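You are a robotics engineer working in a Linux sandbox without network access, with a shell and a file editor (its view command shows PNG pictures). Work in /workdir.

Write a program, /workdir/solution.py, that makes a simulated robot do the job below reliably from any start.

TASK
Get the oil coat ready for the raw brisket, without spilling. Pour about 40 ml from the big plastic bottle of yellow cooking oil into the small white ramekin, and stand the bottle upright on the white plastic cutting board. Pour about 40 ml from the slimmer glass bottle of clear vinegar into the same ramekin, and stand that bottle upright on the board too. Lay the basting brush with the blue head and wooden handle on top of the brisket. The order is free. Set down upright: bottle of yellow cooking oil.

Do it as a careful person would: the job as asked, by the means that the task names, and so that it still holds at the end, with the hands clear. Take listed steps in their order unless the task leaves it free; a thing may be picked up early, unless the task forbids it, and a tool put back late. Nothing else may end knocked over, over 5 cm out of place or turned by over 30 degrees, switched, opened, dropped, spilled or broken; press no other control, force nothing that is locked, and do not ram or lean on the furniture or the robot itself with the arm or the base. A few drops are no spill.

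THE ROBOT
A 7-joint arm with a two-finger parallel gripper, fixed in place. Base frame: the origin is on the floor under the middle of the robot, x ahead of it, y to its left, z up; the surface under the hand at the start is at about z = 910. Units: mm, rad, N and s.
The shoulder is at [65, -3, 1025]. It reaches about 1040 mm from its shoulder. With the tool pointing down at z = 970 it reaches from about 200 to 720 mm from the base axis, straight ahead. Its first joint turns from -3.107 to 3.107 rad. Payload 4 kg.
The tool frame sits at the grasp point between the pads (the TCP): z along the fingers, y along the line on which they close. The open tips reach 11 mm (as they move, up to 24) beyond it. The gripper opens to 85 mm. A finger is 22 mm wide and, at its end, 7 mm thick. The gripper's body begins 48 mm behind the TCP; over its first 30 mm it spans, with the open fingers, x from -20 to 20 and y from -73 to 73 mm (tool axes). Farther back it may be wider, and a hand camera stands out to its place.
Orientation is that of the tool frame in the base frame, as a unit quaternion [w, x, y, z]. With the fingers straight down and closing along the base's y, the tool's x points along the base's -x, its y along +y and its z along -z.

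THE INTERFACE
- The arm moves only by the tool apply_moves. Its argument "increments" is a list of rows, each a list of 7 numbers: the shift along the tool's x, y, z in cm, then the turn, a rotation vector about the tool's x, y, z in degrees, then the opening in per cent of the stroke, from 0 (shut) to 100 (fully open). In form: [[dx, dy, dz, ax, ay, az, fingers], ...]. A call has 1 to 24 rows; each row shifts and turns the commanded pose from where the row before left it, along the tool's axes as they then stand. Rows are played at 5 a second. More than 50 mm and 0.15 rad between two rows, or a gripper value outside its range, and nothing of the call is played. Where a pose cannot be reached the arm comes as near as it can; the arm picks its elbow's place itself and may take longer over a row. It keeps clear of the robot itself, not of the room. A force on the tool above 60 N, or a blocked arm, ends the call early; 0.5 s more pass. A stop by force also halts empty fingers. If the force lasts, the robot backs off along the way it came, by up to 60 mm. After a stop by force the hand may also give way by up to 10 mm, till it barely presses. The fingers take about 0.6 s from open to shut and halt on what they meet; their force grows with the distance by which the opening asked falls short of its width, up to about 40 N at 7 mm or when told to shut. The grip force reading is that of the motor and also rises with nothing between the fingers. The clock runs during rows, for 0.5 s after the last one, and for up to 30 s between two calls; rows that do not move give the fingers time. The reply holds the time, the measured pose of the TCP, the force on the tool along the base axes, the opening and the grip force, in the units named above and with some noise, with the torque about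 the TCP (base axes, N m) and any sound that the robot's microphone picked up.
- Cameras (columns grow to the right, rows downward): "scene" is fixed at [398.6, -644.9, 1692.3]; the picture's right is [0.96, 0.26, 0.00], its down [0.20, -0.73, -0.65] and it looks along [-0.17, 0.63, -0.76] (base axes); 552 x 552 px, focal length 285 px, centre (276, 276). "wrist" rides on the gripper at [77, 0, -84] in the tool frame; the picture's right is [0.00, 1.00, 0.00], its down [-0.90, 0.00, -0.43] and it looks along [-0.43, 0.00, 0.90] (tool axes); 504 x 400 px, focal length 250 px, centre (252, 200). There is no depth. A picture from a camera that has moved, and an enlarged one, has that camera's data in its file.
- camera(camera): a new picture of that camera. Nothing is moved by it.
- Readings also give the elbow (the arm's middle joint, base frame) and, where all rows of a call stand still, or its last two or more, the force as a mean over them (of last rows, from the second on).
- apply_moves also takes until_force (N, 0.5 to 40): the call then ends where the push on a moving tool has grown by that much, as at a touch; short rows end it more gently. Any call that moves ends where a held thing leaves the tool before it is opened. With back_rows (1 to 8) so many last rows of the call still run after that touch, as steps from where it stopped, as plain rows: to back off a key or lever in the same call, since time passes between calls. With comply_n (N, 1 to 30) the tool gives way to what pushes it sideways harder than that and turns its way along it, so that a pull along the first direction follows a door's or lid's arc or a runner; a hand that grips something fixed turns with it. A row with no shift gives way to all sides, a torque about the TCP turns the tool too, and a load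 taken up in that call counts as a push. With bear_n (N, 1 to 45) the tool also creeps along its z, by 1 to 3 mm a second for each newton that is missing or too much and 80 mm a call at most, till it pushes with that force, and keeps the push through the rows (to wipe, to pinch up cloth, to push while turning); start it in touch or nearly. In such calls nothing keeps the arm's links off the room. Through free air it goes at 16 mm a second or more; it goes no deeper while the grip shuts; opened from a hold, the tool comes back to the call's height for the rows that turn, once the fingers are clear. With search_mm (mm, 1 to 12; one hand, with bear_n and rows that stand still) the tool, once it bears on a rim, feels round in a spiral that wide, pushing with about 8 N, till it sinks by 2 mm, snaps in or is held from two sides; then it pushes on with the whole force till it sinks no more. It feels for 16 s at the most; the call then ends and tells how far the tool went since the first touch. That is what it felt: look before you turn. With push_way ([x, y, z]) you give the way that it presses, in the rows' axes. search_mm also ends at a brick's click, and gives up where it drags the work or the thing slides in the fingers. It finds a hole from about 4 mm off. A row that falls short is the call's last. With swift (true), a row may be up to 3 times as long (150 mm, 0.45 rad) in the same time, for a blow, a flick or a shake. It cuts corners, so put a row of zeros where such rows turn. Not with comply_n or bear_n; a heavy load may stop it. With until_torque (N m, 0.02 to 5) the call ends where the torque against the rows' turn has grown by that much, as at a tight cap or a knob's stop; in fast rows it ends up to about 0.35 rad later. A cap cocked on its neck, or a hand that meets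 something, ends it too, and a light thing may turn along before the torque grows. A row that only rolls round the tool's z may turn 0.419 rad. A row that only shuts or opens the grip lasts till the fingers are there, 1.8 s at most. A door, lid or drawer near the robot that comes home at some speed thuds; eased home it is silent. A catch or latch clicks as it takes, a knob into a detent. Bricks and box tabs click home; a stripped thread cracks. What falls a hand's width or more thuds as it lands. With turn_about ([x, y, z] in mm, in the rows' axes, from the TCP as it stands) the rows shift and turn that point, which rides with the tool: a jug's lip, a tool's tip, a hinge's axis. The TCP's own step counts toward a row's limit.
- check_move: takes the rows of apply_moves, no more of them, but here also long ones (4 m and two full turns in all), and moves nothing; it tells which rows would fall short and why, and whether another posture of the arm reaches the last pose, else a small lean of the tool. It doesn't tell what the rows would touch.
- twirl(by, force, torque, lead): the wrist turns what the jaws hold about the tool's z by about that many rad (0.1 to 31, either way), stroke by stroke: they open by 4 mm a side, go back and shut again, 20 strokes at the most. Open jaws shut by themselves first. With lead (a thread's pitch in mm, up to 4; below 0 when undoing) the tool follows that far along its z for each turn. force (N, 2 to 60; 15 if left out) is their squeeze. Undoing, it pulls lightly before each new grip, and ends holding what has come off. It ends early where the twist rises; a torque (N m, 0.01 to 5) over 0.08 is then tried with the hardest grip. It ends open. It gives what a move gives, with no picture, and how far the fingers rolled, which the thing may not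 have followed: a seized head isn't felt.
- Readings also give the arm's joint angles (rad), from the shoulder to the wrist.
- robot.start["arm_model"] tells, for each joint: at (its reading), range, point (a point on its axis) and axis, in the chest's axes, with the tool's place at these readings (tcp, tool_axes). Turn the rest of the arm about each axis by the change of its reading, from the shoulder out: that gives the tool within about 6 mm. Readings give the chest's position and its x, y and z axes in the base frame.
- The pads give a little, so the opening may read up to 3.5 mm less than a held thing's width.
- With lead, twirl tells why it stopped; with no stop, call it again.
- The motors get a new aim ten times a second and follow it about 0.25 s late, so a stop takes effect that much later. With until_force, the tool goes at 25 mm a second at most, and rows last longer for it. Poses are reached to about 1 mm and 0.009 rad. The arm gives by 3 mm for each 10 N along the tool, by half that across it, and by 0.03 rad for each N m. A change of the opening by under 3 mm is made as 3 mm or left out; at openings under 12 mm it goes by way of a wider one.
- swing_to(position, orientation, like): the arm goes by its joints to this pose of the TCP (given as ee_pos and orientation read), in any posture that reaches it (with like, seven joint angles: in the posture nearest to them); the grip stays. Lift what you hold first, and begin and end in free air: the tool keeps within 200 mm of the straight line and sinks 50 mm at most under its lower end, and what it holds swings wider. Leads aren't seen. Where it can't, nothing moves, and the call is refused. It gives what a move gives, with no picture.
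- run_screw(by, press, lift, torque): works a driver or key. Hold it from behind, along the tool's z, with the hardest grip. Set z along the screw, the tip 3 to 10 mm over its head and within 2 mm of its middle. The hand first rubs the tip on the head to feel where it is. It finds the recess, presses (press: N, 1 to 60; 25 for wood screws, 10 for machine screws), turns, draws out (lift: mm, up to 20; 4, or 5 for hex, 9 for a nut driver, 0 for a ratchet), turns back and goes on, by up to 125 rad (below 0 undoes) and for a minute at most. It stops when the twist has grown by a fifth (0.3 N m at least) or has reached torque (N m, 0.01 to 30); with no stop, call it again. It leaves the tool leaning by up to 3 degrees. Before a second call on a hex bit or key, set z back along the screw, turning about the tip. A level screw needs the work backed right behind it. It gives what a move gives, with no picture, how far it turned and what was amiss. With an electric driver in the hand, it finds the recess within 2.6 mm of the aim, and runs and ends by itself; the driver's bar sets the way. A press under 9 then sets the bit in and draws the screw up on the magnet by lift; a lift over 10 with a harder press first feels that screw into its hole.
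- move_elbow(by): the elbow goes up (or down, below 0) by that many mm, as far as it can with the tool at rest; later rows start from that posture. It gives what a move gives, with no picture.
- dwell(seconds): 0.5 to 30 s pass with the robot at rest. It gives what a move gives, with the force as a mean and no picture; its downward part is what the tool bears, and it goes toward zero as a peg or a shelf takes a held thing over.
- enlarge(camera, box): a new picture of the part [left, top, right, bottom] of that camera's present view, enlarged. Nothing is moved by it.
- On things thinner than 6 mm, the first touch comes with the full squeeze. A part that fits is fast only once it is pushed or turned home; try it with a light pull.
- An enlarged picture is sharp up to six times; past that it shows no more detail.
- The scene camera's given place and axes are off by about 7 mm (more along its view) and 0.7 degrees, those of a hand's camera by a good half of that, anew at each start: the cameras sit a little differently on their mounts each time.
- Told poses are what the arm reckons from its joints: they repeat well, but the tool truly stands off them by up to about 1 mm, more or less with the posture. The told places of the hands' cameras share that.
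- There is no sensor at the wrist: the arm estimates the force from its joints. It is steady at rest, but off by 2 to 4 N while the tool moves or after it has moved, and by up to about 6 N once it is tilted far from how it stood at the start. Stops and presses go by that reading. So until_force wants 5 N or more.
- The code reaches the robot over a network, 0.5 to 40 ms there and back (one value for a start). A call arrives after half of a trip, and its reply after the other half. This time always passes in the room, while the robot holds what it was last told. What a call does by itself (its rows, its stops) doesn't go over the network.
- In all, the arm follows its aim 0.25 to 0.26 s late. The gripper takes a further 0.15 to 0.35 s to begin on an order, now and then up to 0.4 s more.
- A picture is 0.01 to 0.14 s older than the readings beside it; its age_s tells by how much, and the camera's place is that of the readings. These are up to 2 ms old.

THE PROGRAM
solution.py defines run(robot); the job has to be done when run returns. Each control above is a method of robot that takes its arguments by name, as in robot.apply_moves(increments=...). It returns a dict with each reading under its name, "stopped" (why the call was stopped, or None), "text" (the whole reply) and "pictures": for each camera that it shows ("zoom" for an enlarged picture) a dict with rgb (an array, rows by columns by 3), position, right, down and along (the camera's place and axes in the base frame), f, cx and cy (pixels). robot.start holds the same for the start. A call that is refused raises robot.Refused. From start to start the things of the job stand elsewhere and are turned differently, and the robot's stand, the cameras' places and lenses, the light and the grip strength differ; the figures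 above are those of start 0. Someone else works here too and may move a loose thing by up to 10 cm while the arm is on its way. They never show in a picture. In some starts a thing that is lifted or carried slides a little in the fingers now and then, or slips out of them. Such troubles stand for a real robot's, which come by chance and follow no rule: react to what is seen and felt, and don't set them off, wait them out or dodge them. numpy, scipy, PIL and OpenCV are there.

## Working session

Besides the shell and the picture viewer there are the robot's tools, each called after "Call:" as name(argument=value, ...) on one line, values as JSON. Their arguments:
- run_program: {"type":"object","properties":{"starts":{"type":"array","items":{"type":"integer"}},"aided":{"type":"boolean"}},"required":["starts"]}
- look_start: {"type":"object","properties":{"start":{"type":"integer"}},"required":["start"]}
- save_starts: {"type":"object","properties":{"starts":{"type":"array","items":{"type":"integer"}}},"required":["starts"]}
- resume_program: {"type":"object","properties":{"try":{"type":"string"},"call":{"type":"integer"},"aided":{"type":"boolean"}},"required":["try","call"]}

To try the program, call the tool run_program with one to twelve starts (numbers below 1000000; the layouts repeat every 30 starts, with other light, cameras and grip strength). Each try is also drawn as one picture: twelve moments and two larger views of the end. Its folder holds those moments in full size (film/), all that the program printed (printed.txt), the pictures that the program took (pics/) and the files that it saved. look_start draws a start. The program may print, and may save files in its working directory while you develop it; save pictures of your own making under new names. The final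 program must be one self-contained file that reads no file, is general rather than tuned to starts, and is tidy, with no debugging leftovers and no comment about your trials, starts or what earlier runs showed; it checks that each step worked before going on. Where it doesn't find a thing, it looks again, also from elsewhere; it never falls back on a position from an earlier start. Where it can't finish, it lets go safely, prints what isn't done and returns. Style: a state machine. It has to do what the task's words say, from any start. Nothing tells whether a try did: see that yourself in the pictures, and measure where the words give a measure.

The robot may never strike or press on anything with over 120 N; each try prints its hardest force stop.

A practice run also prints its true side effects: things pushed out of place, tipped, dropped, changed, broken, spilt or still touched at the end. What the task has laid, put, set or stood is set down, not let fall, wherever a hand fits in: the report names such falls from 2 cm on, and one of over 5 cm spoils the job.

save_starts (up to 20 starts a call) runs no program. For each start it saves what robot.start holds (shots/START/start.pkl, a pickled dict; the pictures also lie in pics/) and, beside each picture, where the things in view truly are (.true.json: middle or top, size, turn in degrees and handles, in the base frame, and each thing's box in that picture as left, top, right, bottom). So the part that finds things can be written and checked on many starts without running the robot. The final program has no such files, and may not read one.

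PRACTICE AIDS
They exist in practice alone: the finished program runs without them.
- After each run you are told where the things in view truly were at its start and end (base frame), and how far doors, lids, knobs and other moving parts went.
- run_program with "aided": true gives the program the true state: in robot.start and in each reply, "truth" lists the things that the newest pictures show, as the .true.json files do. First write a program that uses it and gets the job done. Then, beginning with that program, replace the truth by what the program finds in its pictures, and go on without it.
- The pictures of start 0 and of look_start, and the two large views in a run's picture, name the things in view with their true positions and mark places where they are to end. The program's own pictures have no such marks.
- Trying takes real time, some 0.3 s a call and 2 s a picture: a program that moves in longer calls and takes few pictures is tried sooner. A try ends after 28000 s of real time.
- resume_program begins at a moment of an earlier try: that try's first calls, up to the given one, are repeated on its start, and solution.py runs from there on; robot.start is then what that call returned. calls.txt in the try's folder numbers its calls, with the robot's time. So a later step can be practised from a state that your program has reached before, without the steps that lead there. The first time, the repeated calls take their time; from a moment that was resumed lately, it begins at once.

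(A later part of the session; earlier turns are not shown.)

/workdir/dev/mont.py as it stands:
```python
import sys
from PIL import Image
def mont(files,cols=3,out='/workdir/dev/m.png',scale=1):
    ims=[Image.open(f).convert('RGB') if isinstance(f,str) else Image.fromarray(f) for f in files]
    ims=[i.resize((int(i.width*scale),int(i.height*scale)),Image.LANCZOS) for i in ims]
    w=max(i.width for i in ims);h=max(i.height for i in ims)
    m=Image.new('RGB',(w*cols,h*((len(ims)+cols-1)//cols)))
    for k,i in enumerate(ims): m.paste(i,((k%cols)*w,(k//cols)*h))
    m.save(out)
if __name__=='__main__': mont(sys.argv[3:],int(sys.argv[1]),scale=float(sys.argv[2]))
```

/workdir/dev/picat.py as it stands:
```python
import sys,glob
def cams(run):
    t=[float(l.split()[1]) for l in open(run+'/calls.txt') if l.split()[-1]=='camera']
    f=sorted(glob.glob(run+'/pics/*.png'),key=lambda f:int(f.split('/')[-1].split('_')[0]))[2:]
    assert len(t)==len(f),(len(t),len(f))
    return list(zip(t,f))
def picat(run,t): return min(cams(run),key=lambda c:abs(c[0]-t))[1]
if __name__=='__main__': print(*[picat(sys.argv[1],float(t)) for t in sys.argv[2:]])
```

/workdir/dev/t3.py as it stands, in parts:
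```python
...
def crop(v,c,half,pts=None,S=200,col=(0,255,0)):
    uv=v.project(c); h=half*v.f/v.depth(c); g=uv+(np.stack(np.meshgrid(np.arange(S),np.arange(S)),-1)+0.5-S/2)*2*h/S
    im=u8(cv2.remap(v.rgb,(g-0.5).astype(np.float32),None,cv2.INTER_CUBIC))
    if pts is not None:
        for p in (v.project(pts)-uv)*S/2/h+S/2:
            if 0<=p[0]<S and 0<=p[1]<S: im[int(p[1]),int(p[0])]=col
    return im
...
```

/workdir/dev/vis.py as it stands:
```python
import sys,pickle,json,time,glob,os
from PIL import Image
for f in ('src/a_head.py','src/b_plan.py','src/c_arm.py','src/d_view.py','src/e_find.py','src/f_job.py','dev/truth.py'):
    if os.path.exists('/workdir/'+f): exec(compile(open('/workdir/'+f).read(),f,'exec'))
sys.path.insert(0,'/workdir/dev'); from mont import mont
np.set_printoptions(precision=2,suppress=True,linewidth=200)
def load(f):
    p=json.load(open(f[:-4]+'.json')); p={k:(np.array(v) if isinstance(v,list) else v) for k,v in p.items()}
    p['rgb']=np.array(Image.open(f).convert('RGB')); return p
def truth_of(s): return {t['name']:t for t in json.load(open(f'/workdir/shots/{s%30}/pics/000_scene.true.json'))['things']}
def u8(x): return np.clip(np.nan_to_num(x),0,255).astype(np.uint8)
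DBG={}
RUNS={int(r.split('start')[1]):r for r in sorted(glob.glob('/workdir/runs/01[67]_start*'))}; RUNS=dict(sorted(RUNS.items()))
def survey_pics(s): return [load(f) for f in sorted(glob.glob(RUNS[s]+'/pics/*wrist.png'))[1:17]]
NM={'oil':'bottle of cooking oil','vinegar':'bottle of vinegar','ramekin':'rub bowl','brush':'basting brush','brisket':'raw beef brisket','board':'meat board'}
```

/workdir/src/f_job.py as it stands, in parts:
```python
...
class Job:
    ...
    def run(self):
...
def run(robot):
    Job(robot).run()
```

```bash
cd /workdir && cp solution.py dev/solution_037.py && python3 - <<'P'
from PIL import Image, ImageDraw
import glob
runs=sorted(glob.glob('runs/037_*'))
for k in range(2):
    M=Image.new('RGB',(1810,1200))
    for i,r in enumerate(runs[6*k:6*k+6]):
        im=Image.open(r+'/film.png').convert('RGB'); a=im.crop((120,600,520,1000)); b=im.crop((708,600,1212,1000))
        x,y=(i%2)*905,(i//2)*400; M.paste(a,(x,y)); M.paste(b,(x+400,y)); ImageDraw.Draw(M).text((x+5,y+5),r[-4:],fill=(255,0,0))
    M.save(f'dev/end{k}.png')
P
cat dev/t47.py dev/t48.py | head -60
```

```text
# cache wall samples of every pour picture
exec(open('/workdir/dev/vis.py').read())
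from picat import cams
HS=np.arange(1.0,44.0,0.25)
def surveys(C):
    out=[]; cur=[]
    for i,(t,f) in enumerate(C):
        p=json.load(open(f[:-4]+'.json'))
        if p['position'][2]>1400 and abs(p['right'][2])<0.1: cur.append(i)
        else: cur=[]
        if len(cur)==20: out.append(cur); cur=[]
    return out
for run in sys.argv[1:]:
    name='/workdir/dev/walls/'+os.path.basename(run)+'.pkl'
    if os.path.exists(name): continue
    C=cams(run); S={s[-1]:s for s in surveys(C)}; D=pickle.load(open(run+'/looks.pkl','rb')) if os.path.exists(run+'/looks.pkl') else None
    out=[]; pt=0; mount=np.zeros(6); pend=None; n=-1
    for i,(t,f) in enumerate(C):
        if i in S: pend=S[i]
        p=json.load(open(f[:-4]+'.json'))
        roll=np.degrees(np.arccos(np.clip(-0.9*p['down'][2]-0.43*p['along'][2],-1,1)))
        if abs(p['right'][2])>0.85 and roll>71:
            if D: mount,bal,ram=D[i]['mount'],D[i]['balance'],D[i]['ramekin']
            elif pend:
                pics=[load(C[k][1]) for k in pend]; pend=None
                bal=white_balance([hide_fingers(View(p)) for p in pics]); views=[hide_fingers(View(p,mount,bal)) for p in pics]
                mount,board,ram,ag=calibrate(views,find_board(views)[0],find_ramekin(views)[0]); ram=np.r_[ram,COUNTER]
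            v=View(load(f),mount,bal); first=t-pt>12; pt=t
            foot,ag=fit_ramekin(v,ram,(14,7,3,2) if first else (5,2))
            if first: n+=1; ram=v.on_plane(v.project(foot+46*UP),COUNTER+46)-46*UP
            if ag<0.5: continue
            w=np.dstack([inner_wall(v,foot,np.ascontiguousarray(v.rgb[...,c]),HS) for c in range(3)]).astype(np.float16)
            out.append(dict(t=t,n=n,roll=roll,wall=w,cam=v.position-foot,file=f))
    pickle.dump(out,open(name,'wb')); print(run,len(out),n+1,flush=True)
exec(open('/workdir/dev/vis.py').read())
HS=np.arange(1.0,44.0,0.25)
def prof(w,wt,sc=0.3):
    d=np.log(w[8:140].astype(np.float32)+5)@np.float32(wt)
    rise=np.ma.masked_invalid(np.clip((d[12:]-d[:-12])/sc,-0.33,1))
    return np.where(rise.count(1)>=10,ndimage.gaussian_filter1d(rise.mean(1).filled(0),1.5),np.nan)
V=4.3*(HS[8:140][6:-6]-7.3)
def top(p,lo=0.3):
    e=np.nan_to_num(p)
    if e.max()<lo: return '--/%.1f'%e.max()
    parts,c=ndimage.label(e>max(0.29,0.55*e.max())); t=parts==c
    return '%.0f/%.1f'%(np.average(V[t],weights=e[t]-0.25),e.max())
if __name__=='__main__':
  for f in sorted(glob.glob('/workdir/dev/walls/*.pkl')):
    if not any(a in f for a in sys.argv[1:]): continue
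    D=pickle.load(open(f,'rb'))
    for n in sorted({d['n'] for d in D}):
        P=[d for d in D if d['n']==n]
        if max(d['roll'] for d in P)<91: continue
        k=int(np.argmax([d['roll'] for d in P])); d=P[k]
        fl=np.isfinite(d['wall'][25,:,0].astype(float)).sum()
        print(os.path.basename(f)[:-4],n,'roll %.0f d %.0f h %.0f floor %d'%(d['roll'],np.hypot(*d['cam'][:2]),d['cam'][2],fl))
        print('    A',*[top(prof(d['wall'],[4,-4,0.6])) for d in P[-14:]])
        print('    B',*[top(prof(d['wall'],[0,-1,1]),0.3) for d in P[-14:]])
```

View /workdir/dev/end0.png

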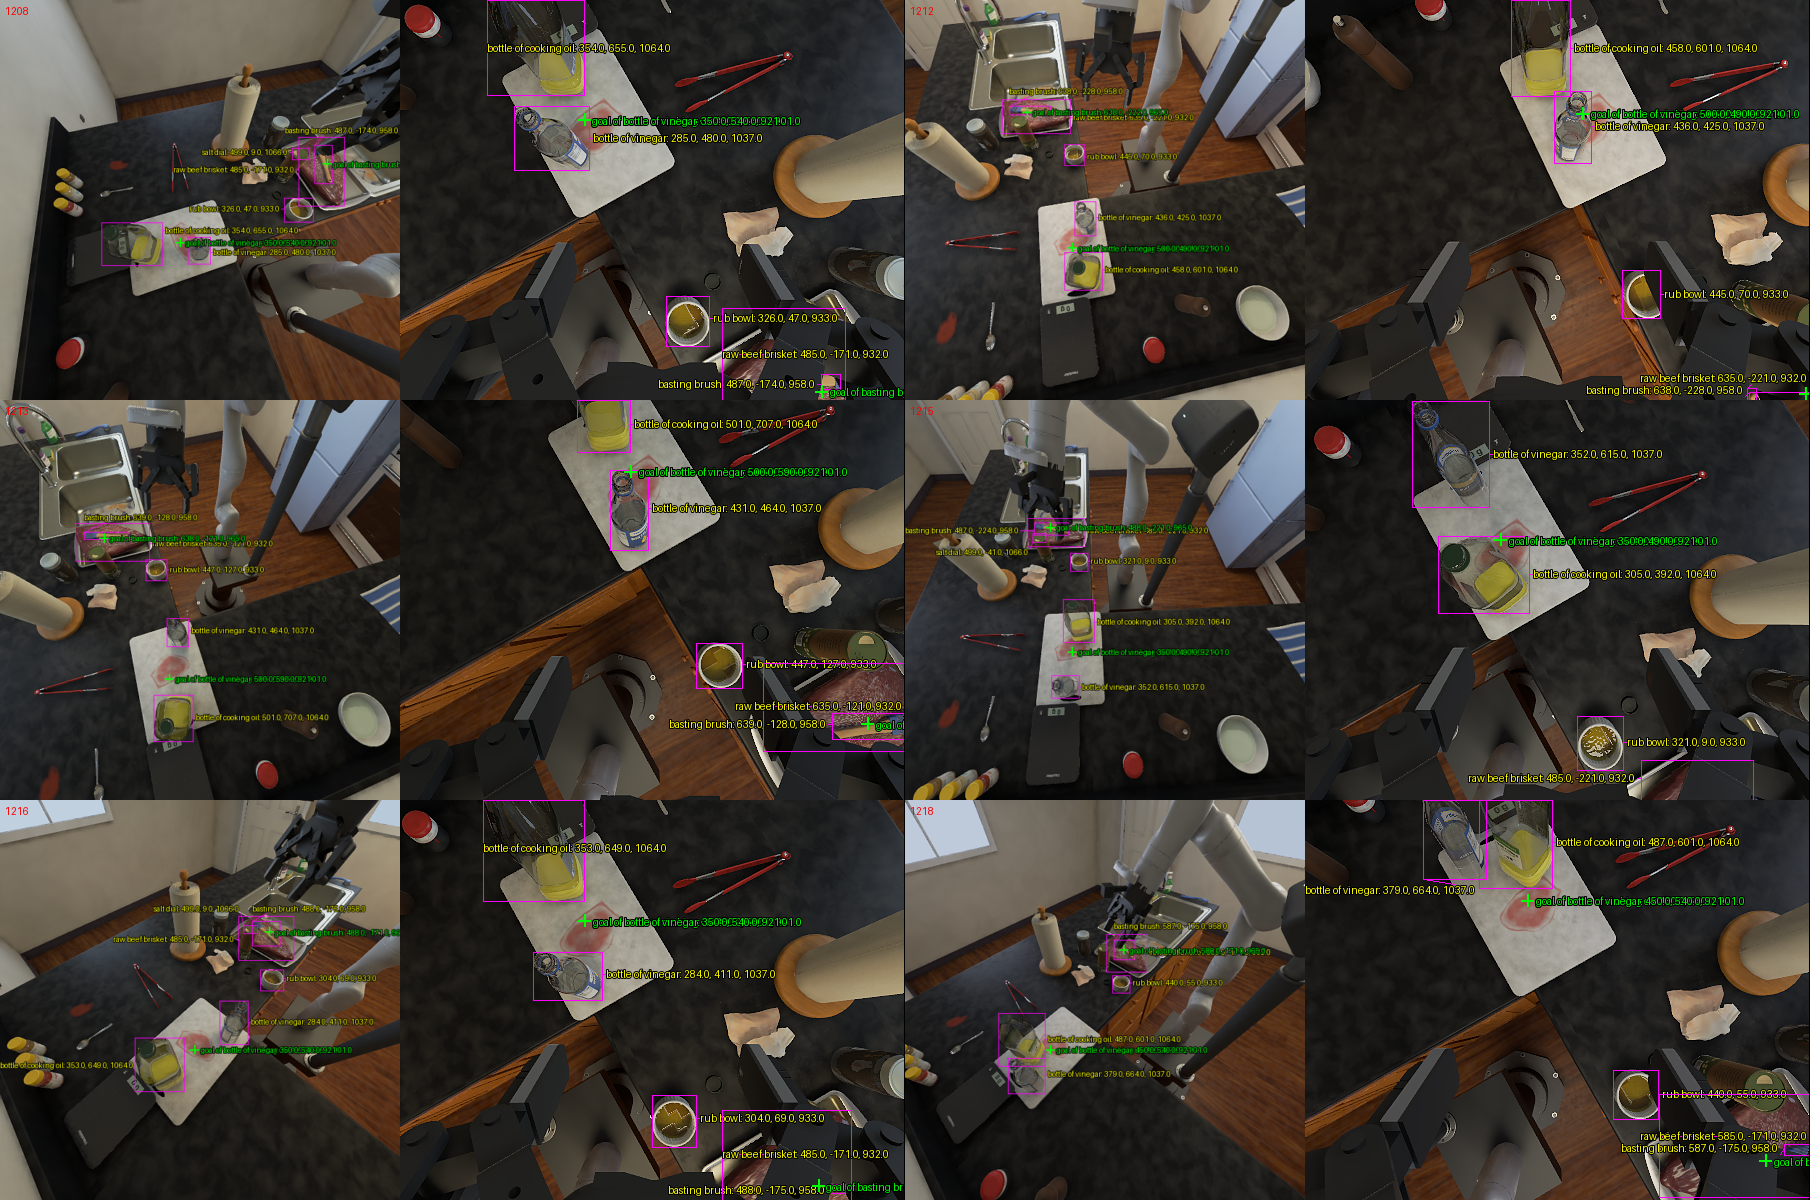

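View /workdir/dev/end1.png

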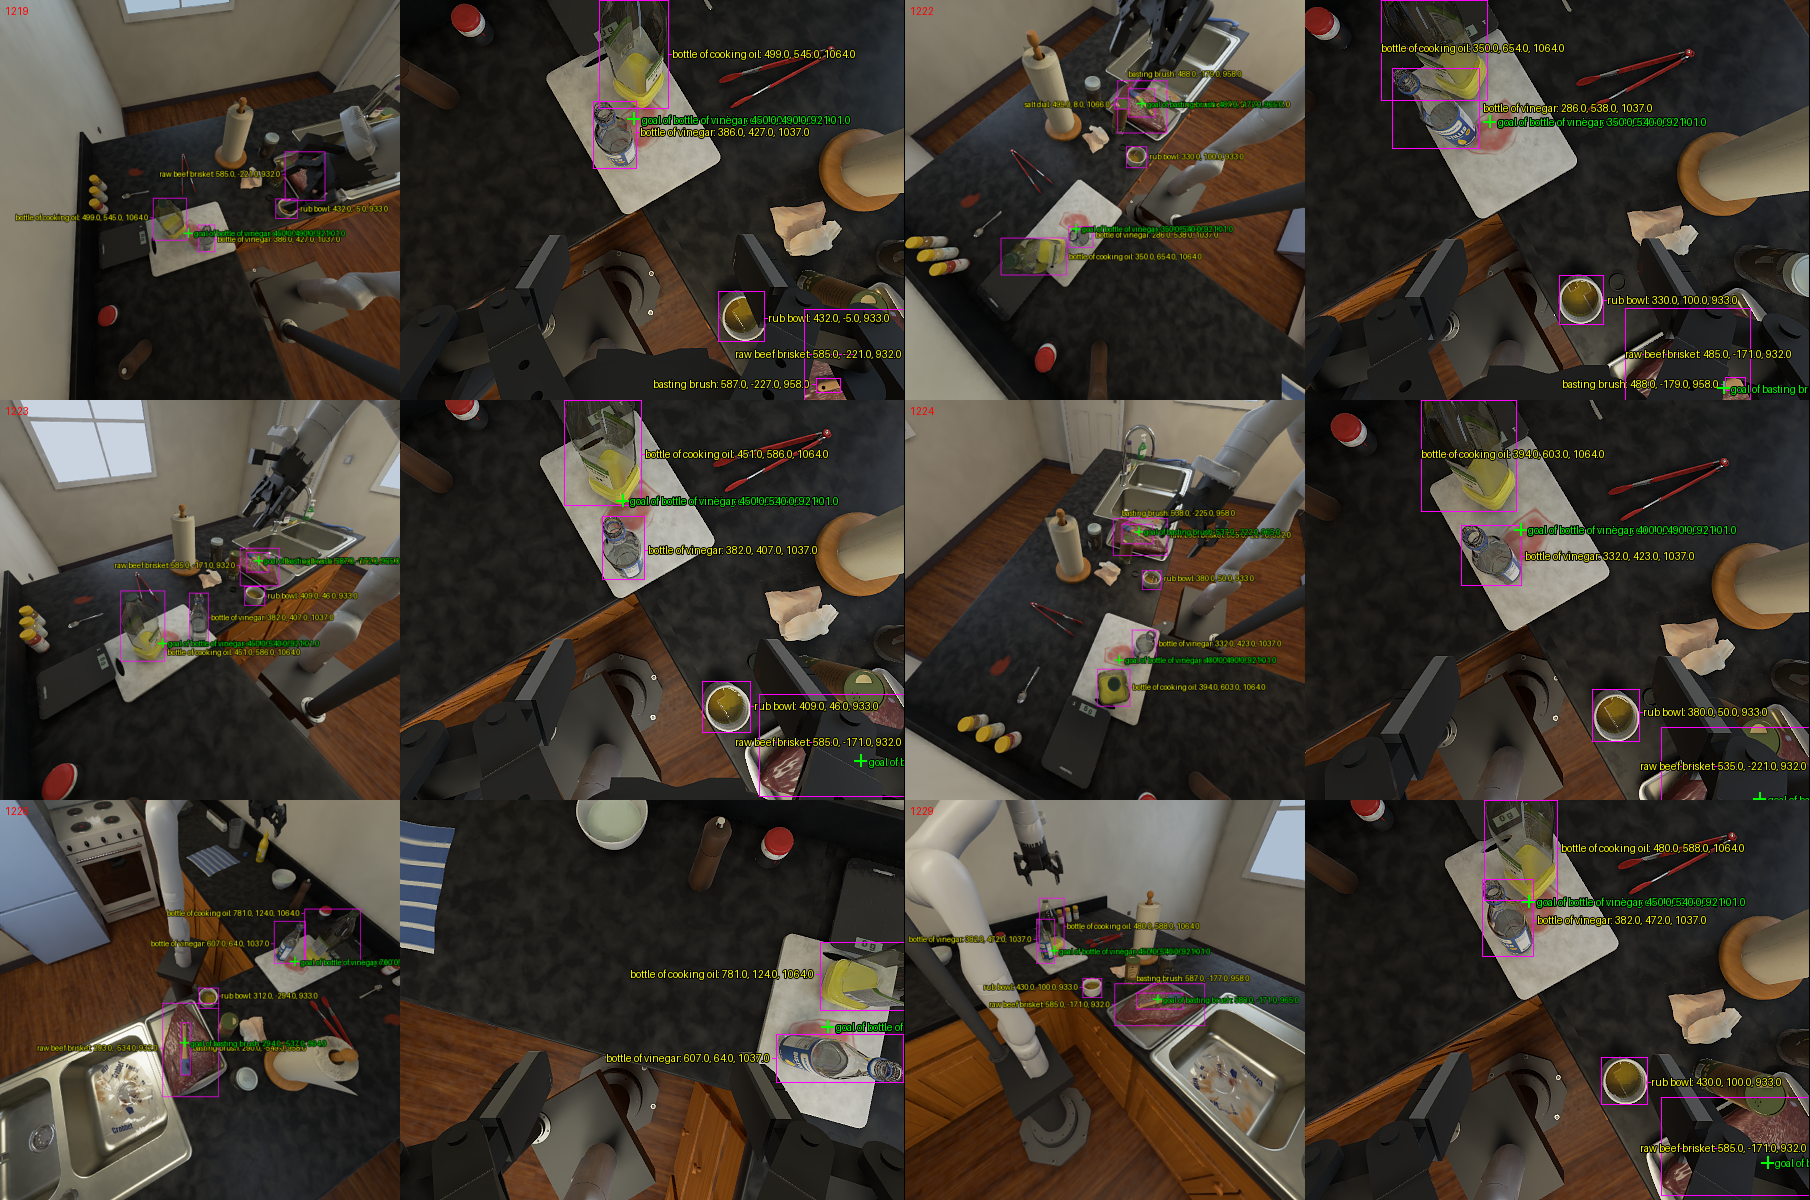

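```bash
cd /workdir && (python3 dev/t47.py $(ls -d runs/037_* | head -6) > /dev/null & python3 dev/t47.py $(ls -d runs/037_* | tail -6) >/dev/null; wait); python3 dev/t48.py 037 | awk '/^037/{print} /^    [AB]/{print "     ",$1,$(NF-3),$(NF-2),$(NF-1),$NF}' | paste - - -
```

```text
037_start1208 0 roll 97 d 93 h 91 floor 64	      A 36/0.9 39/1.0 39/1.0 39/1.0	      B 35/1.0 37/0.4 37/0.4 37/0.4
037_start1212 0 roll 99 d 89 h 90 floor 52	      A 37/0.9 42/1.0 42/1.0 42/1.0	      B 35/1.0 38/0.4 38/0.4 37/0.4
037_start1213 0 roll 109 d 84 h 87 floor 62	      A 35/0.9 41/1.0 41/1.0 41/1.0	      B 33/1.0 38/0.4 38/0.4 38/0.4
037_start1215 0 roll 99 d 90 h 92 floor 59	      A 35/0.9 42/1.0 42/1.0 42/1.0	      B 34/1.0 38/0.4 39/0.4 39/0.4
037_start1216 0 roll 104 d 93 h 116 floor 62	      A 30/0.9 40/1.0 40/1.0 40/1.0	      B 28/1.0 40/0.4 39/0.4 40/0.4
037_start1218 0 roll 109 d 71 h 85 floor 34	      A 36/0.9 41/1.0 41/1.0 41/1.0	      B 34/1.0 38/0.4 38/0.4 38/0.4
037_start1219 0 roll 95 d 99 h 92 floor 52	      A 38/1.0 36/1.0 36/1.0 36/1.0	      B 33/1.0 29/0.4 30/0.5 30/0.4
037_start1222 0 roll 102 d 92 h 98 floor 51	      A 33/0.9 40/1.0 40/1.0 40/1.0	      B 31/1.0 37/0.4 37/0.4 36/0.4
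037_start1223 0 roll 100 d 80 h 92 floor 46	      A 38/0.9 41/1.0 41/1.0 41/1.0	      B 34/1.0 38/0.4 38/0.4 38/0.4
037_start1224 0 roll 109 d 71 h 83 floor 41	      A 33/0.6 41/1.0 42/1.0 41/1.0	      B 32/0.9 38/0.4 38/0.4 37/0.4
037_start1226 0 roll 108 d 72 h 85 floor 43	      A 34/0.7 39/1.0 39/1.0 39/1.0	      B 35/1.0 --/0.2 --/0.2 --/0.2
037_start1229 0 roll 111 d 82 h 85 floor 52	      A 25/0.9 37/1.0 37/1.0 37/1.0	      B 23/1.0 33/0.8 34/0.4 34/0.4
```

```bash
cd /workdir && grep -n "" runs/037_start1229/calls.txt | awk -F: '{print $2}' | awk '$2>135 && $2<200' | paste - - - - | head -30; ls runs/037_start1229/film
```

```text
101 135.3 s apply_moves	102 135.4 s camera	103 136.2 s apply_moves	104 136.2 s camera
105 137.0 s apply_moves	106 137.1 s camera	107 138.2 s apply_moves	108 139.7 s dwell
109 140.5 s apply_moves	110 140.5 s camera	111 141.3 s apply_moves	112 141.3 s camera
113 142.2 s apply_moves	114 142.2 s camera	115 145.0 s apply_moves	116 145.0 s camera
117 147.4 s swing_to	118 149.6 s swing_to	119 150.9 s swing_to	120 152.1 s swing_to
121 153.4 s swing_to	122 154.8 s swing_to	123 156.6 s swing_to	124 157.8 s swing_to
125 159.3 s swing_to	126 160.5 s swing_to	127 164.4 s swing_to	128 165.9 s apply_moves
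129 167.2 s apply_moves	130 169.3 s apply_moves	131 182.3 s swing_to	132 182.3 s camera
133 183.7 s swing_to	134 183.8 s camera	135 185.2 s swing_to	136 185.2 s camera
137 186.7 s swing_to	138 186.7 s camera	139 188.0 s swing_to	140 188.0 s camera
141 189.6 s swing_to	142 189.6 s camera	143 190.9 s swing_to	144 191.0 s camera
145 192.3 s swing_to	146 192.3 s camera	147 193.7 s swing_to	148 193.7 s camera
149 195.1 s swing_to	150 195.2 s camera	151 196.5 s swing_to	152 196.6 s camera
153 198.0 s swing_to	154 198.0 s camera		
00_0s.png
01_17s.png
02_85s.png
03_105s.png
04_134s.png
05_158s.png
06_204s.png
07_277s.png
08_344s.png
09_404s.png
10_526s.png
11_590s.png
```

View /workdir/runs/037_start1229/film.png

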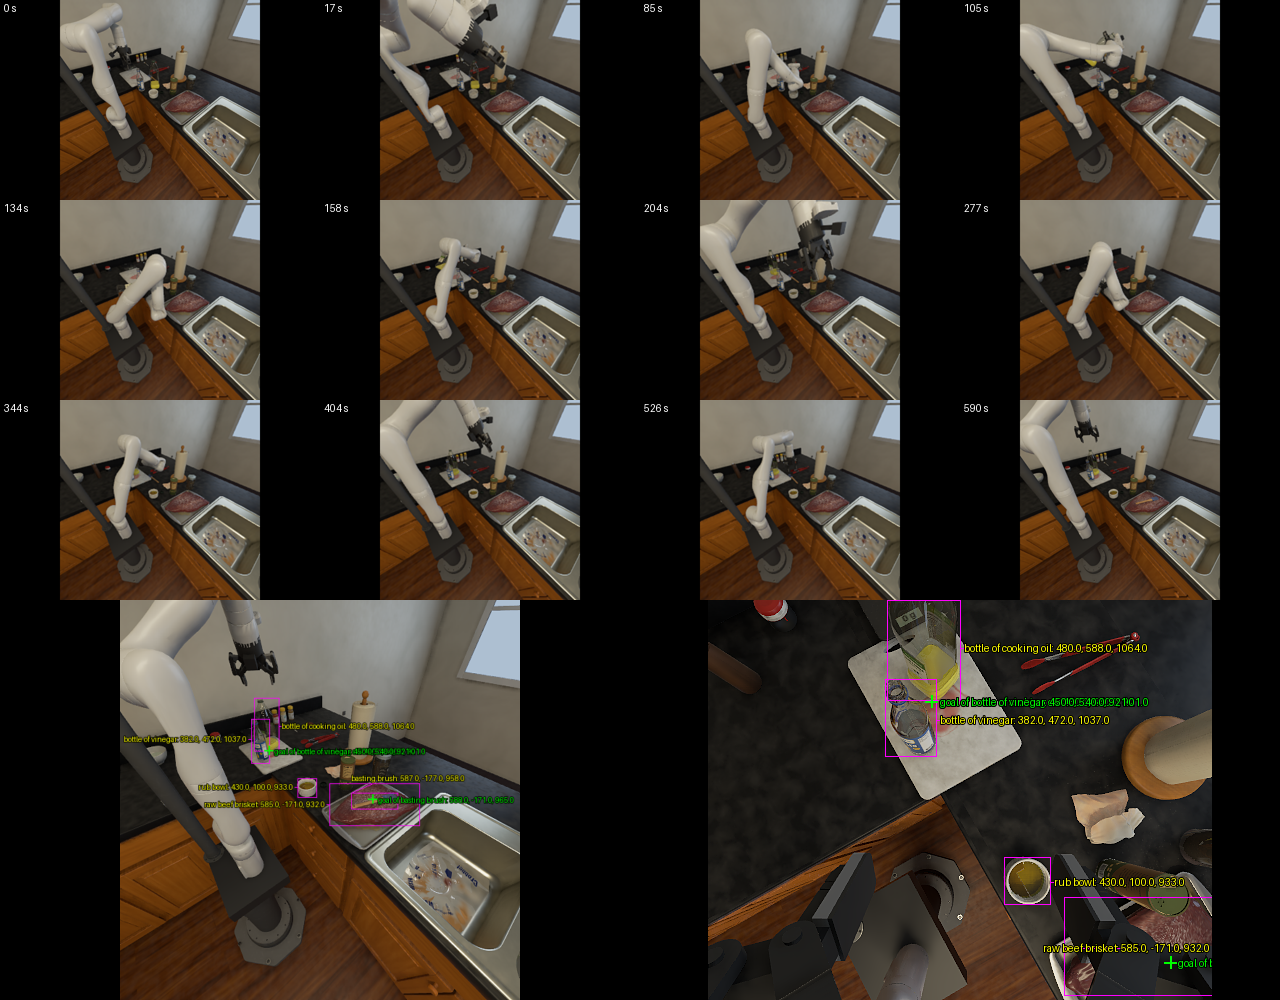

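```bash
cd /workdir && python3 - <<'P'
import pickle,numpy as np,subprocess
fs=[]
for r in ('037_start1219','037_start1223','037_start1215'):
    D=pickle.load(open(f'dev/walls/{r}.pkl','rb'))
    for n in (0,1):
        P=[d for d in D if d['n']==n]; fs.append(P[-1]['file'])
print(fs)
subprocess.run(['python3','dev/mont.py','2','1.3',*fs])
P
```

```text
['runs/037_start1219/pics/159_wrist.png', 'runs/037_start1219/pics/293_wrist.png', 'runs/037_start1223/pics/156_wrist.png', 'runs/037_start1223/pics/295_wrist.png', 'runs/037_start1215/pics/171_wrist.png', 'runs/037_start1215/pics/342_wrist.png']
```

View /workdir/dev/m.png

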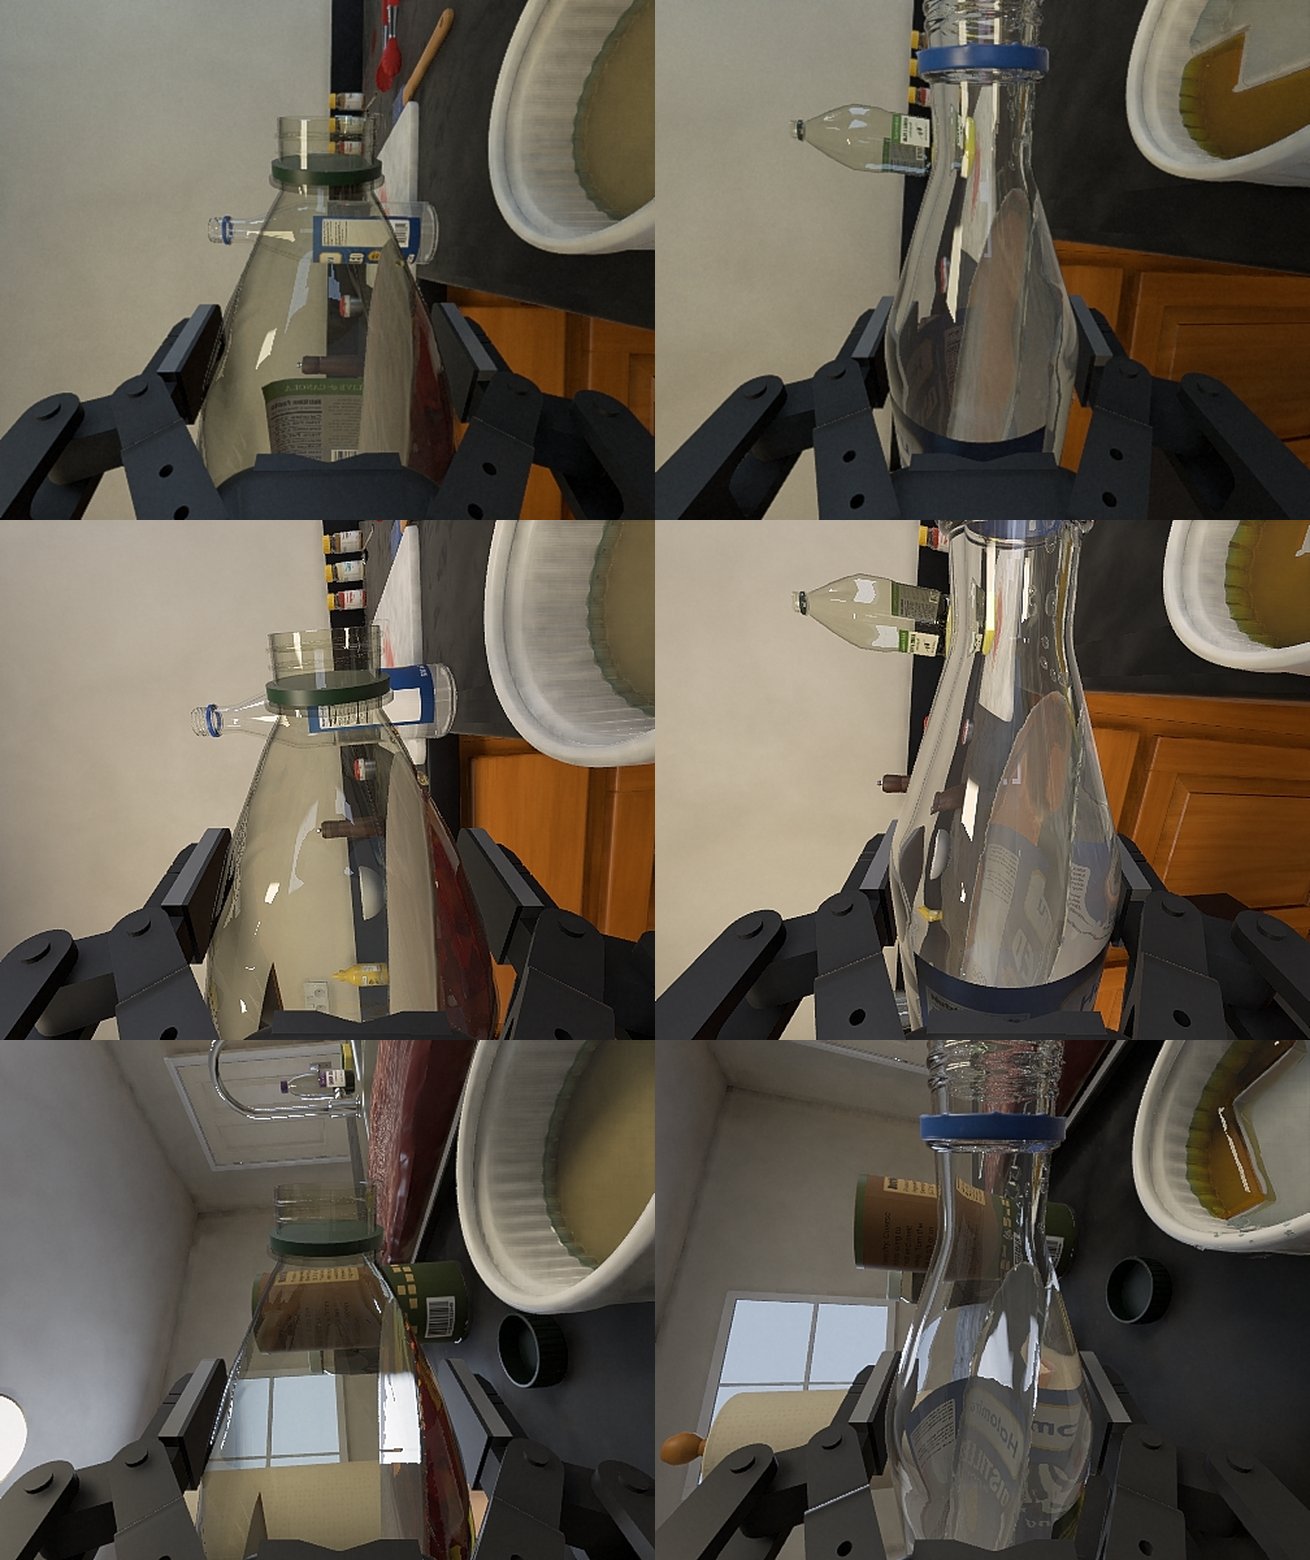

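```bash
cd /workdir && python3 - <<'P'
import pickle,numpy as np
from PIL import Image
D=pickle.load(open('dev/walls/037_start1215.pkl','rb')); P=[d for d in D if d['n']==1]
print(len(P),[ (round(d['t']),round(d['roll'])) for d in P[::3]], P[-1]['cam'])
sel=[P[i] for i in np.linspace(3,len(P)-1,12).astype(int)]
M=Image.new('RGB',(4*450,3*440))
for i,d in enumerate(sel):
    M.paste(Image.open(d['file']).convert('RGB').crop((279,0,504,220)).resize((450,440),Image.LANCZOS),((i%4)*450,(i//4)*440))
M.save('dev/m.png')
P
```

```text
49 [(278, 73), (281, 73), (284, 74), (286, 75), (289, 77), (291, 78), (294, 80), (296, 81), (299, 83), (301, 84), (304, 85), (306, 85), (308, 85), (311, 85), (313, 85), (316, 85), (321, 81)] [-37.14560957  76.41924963 131.20182674]
```

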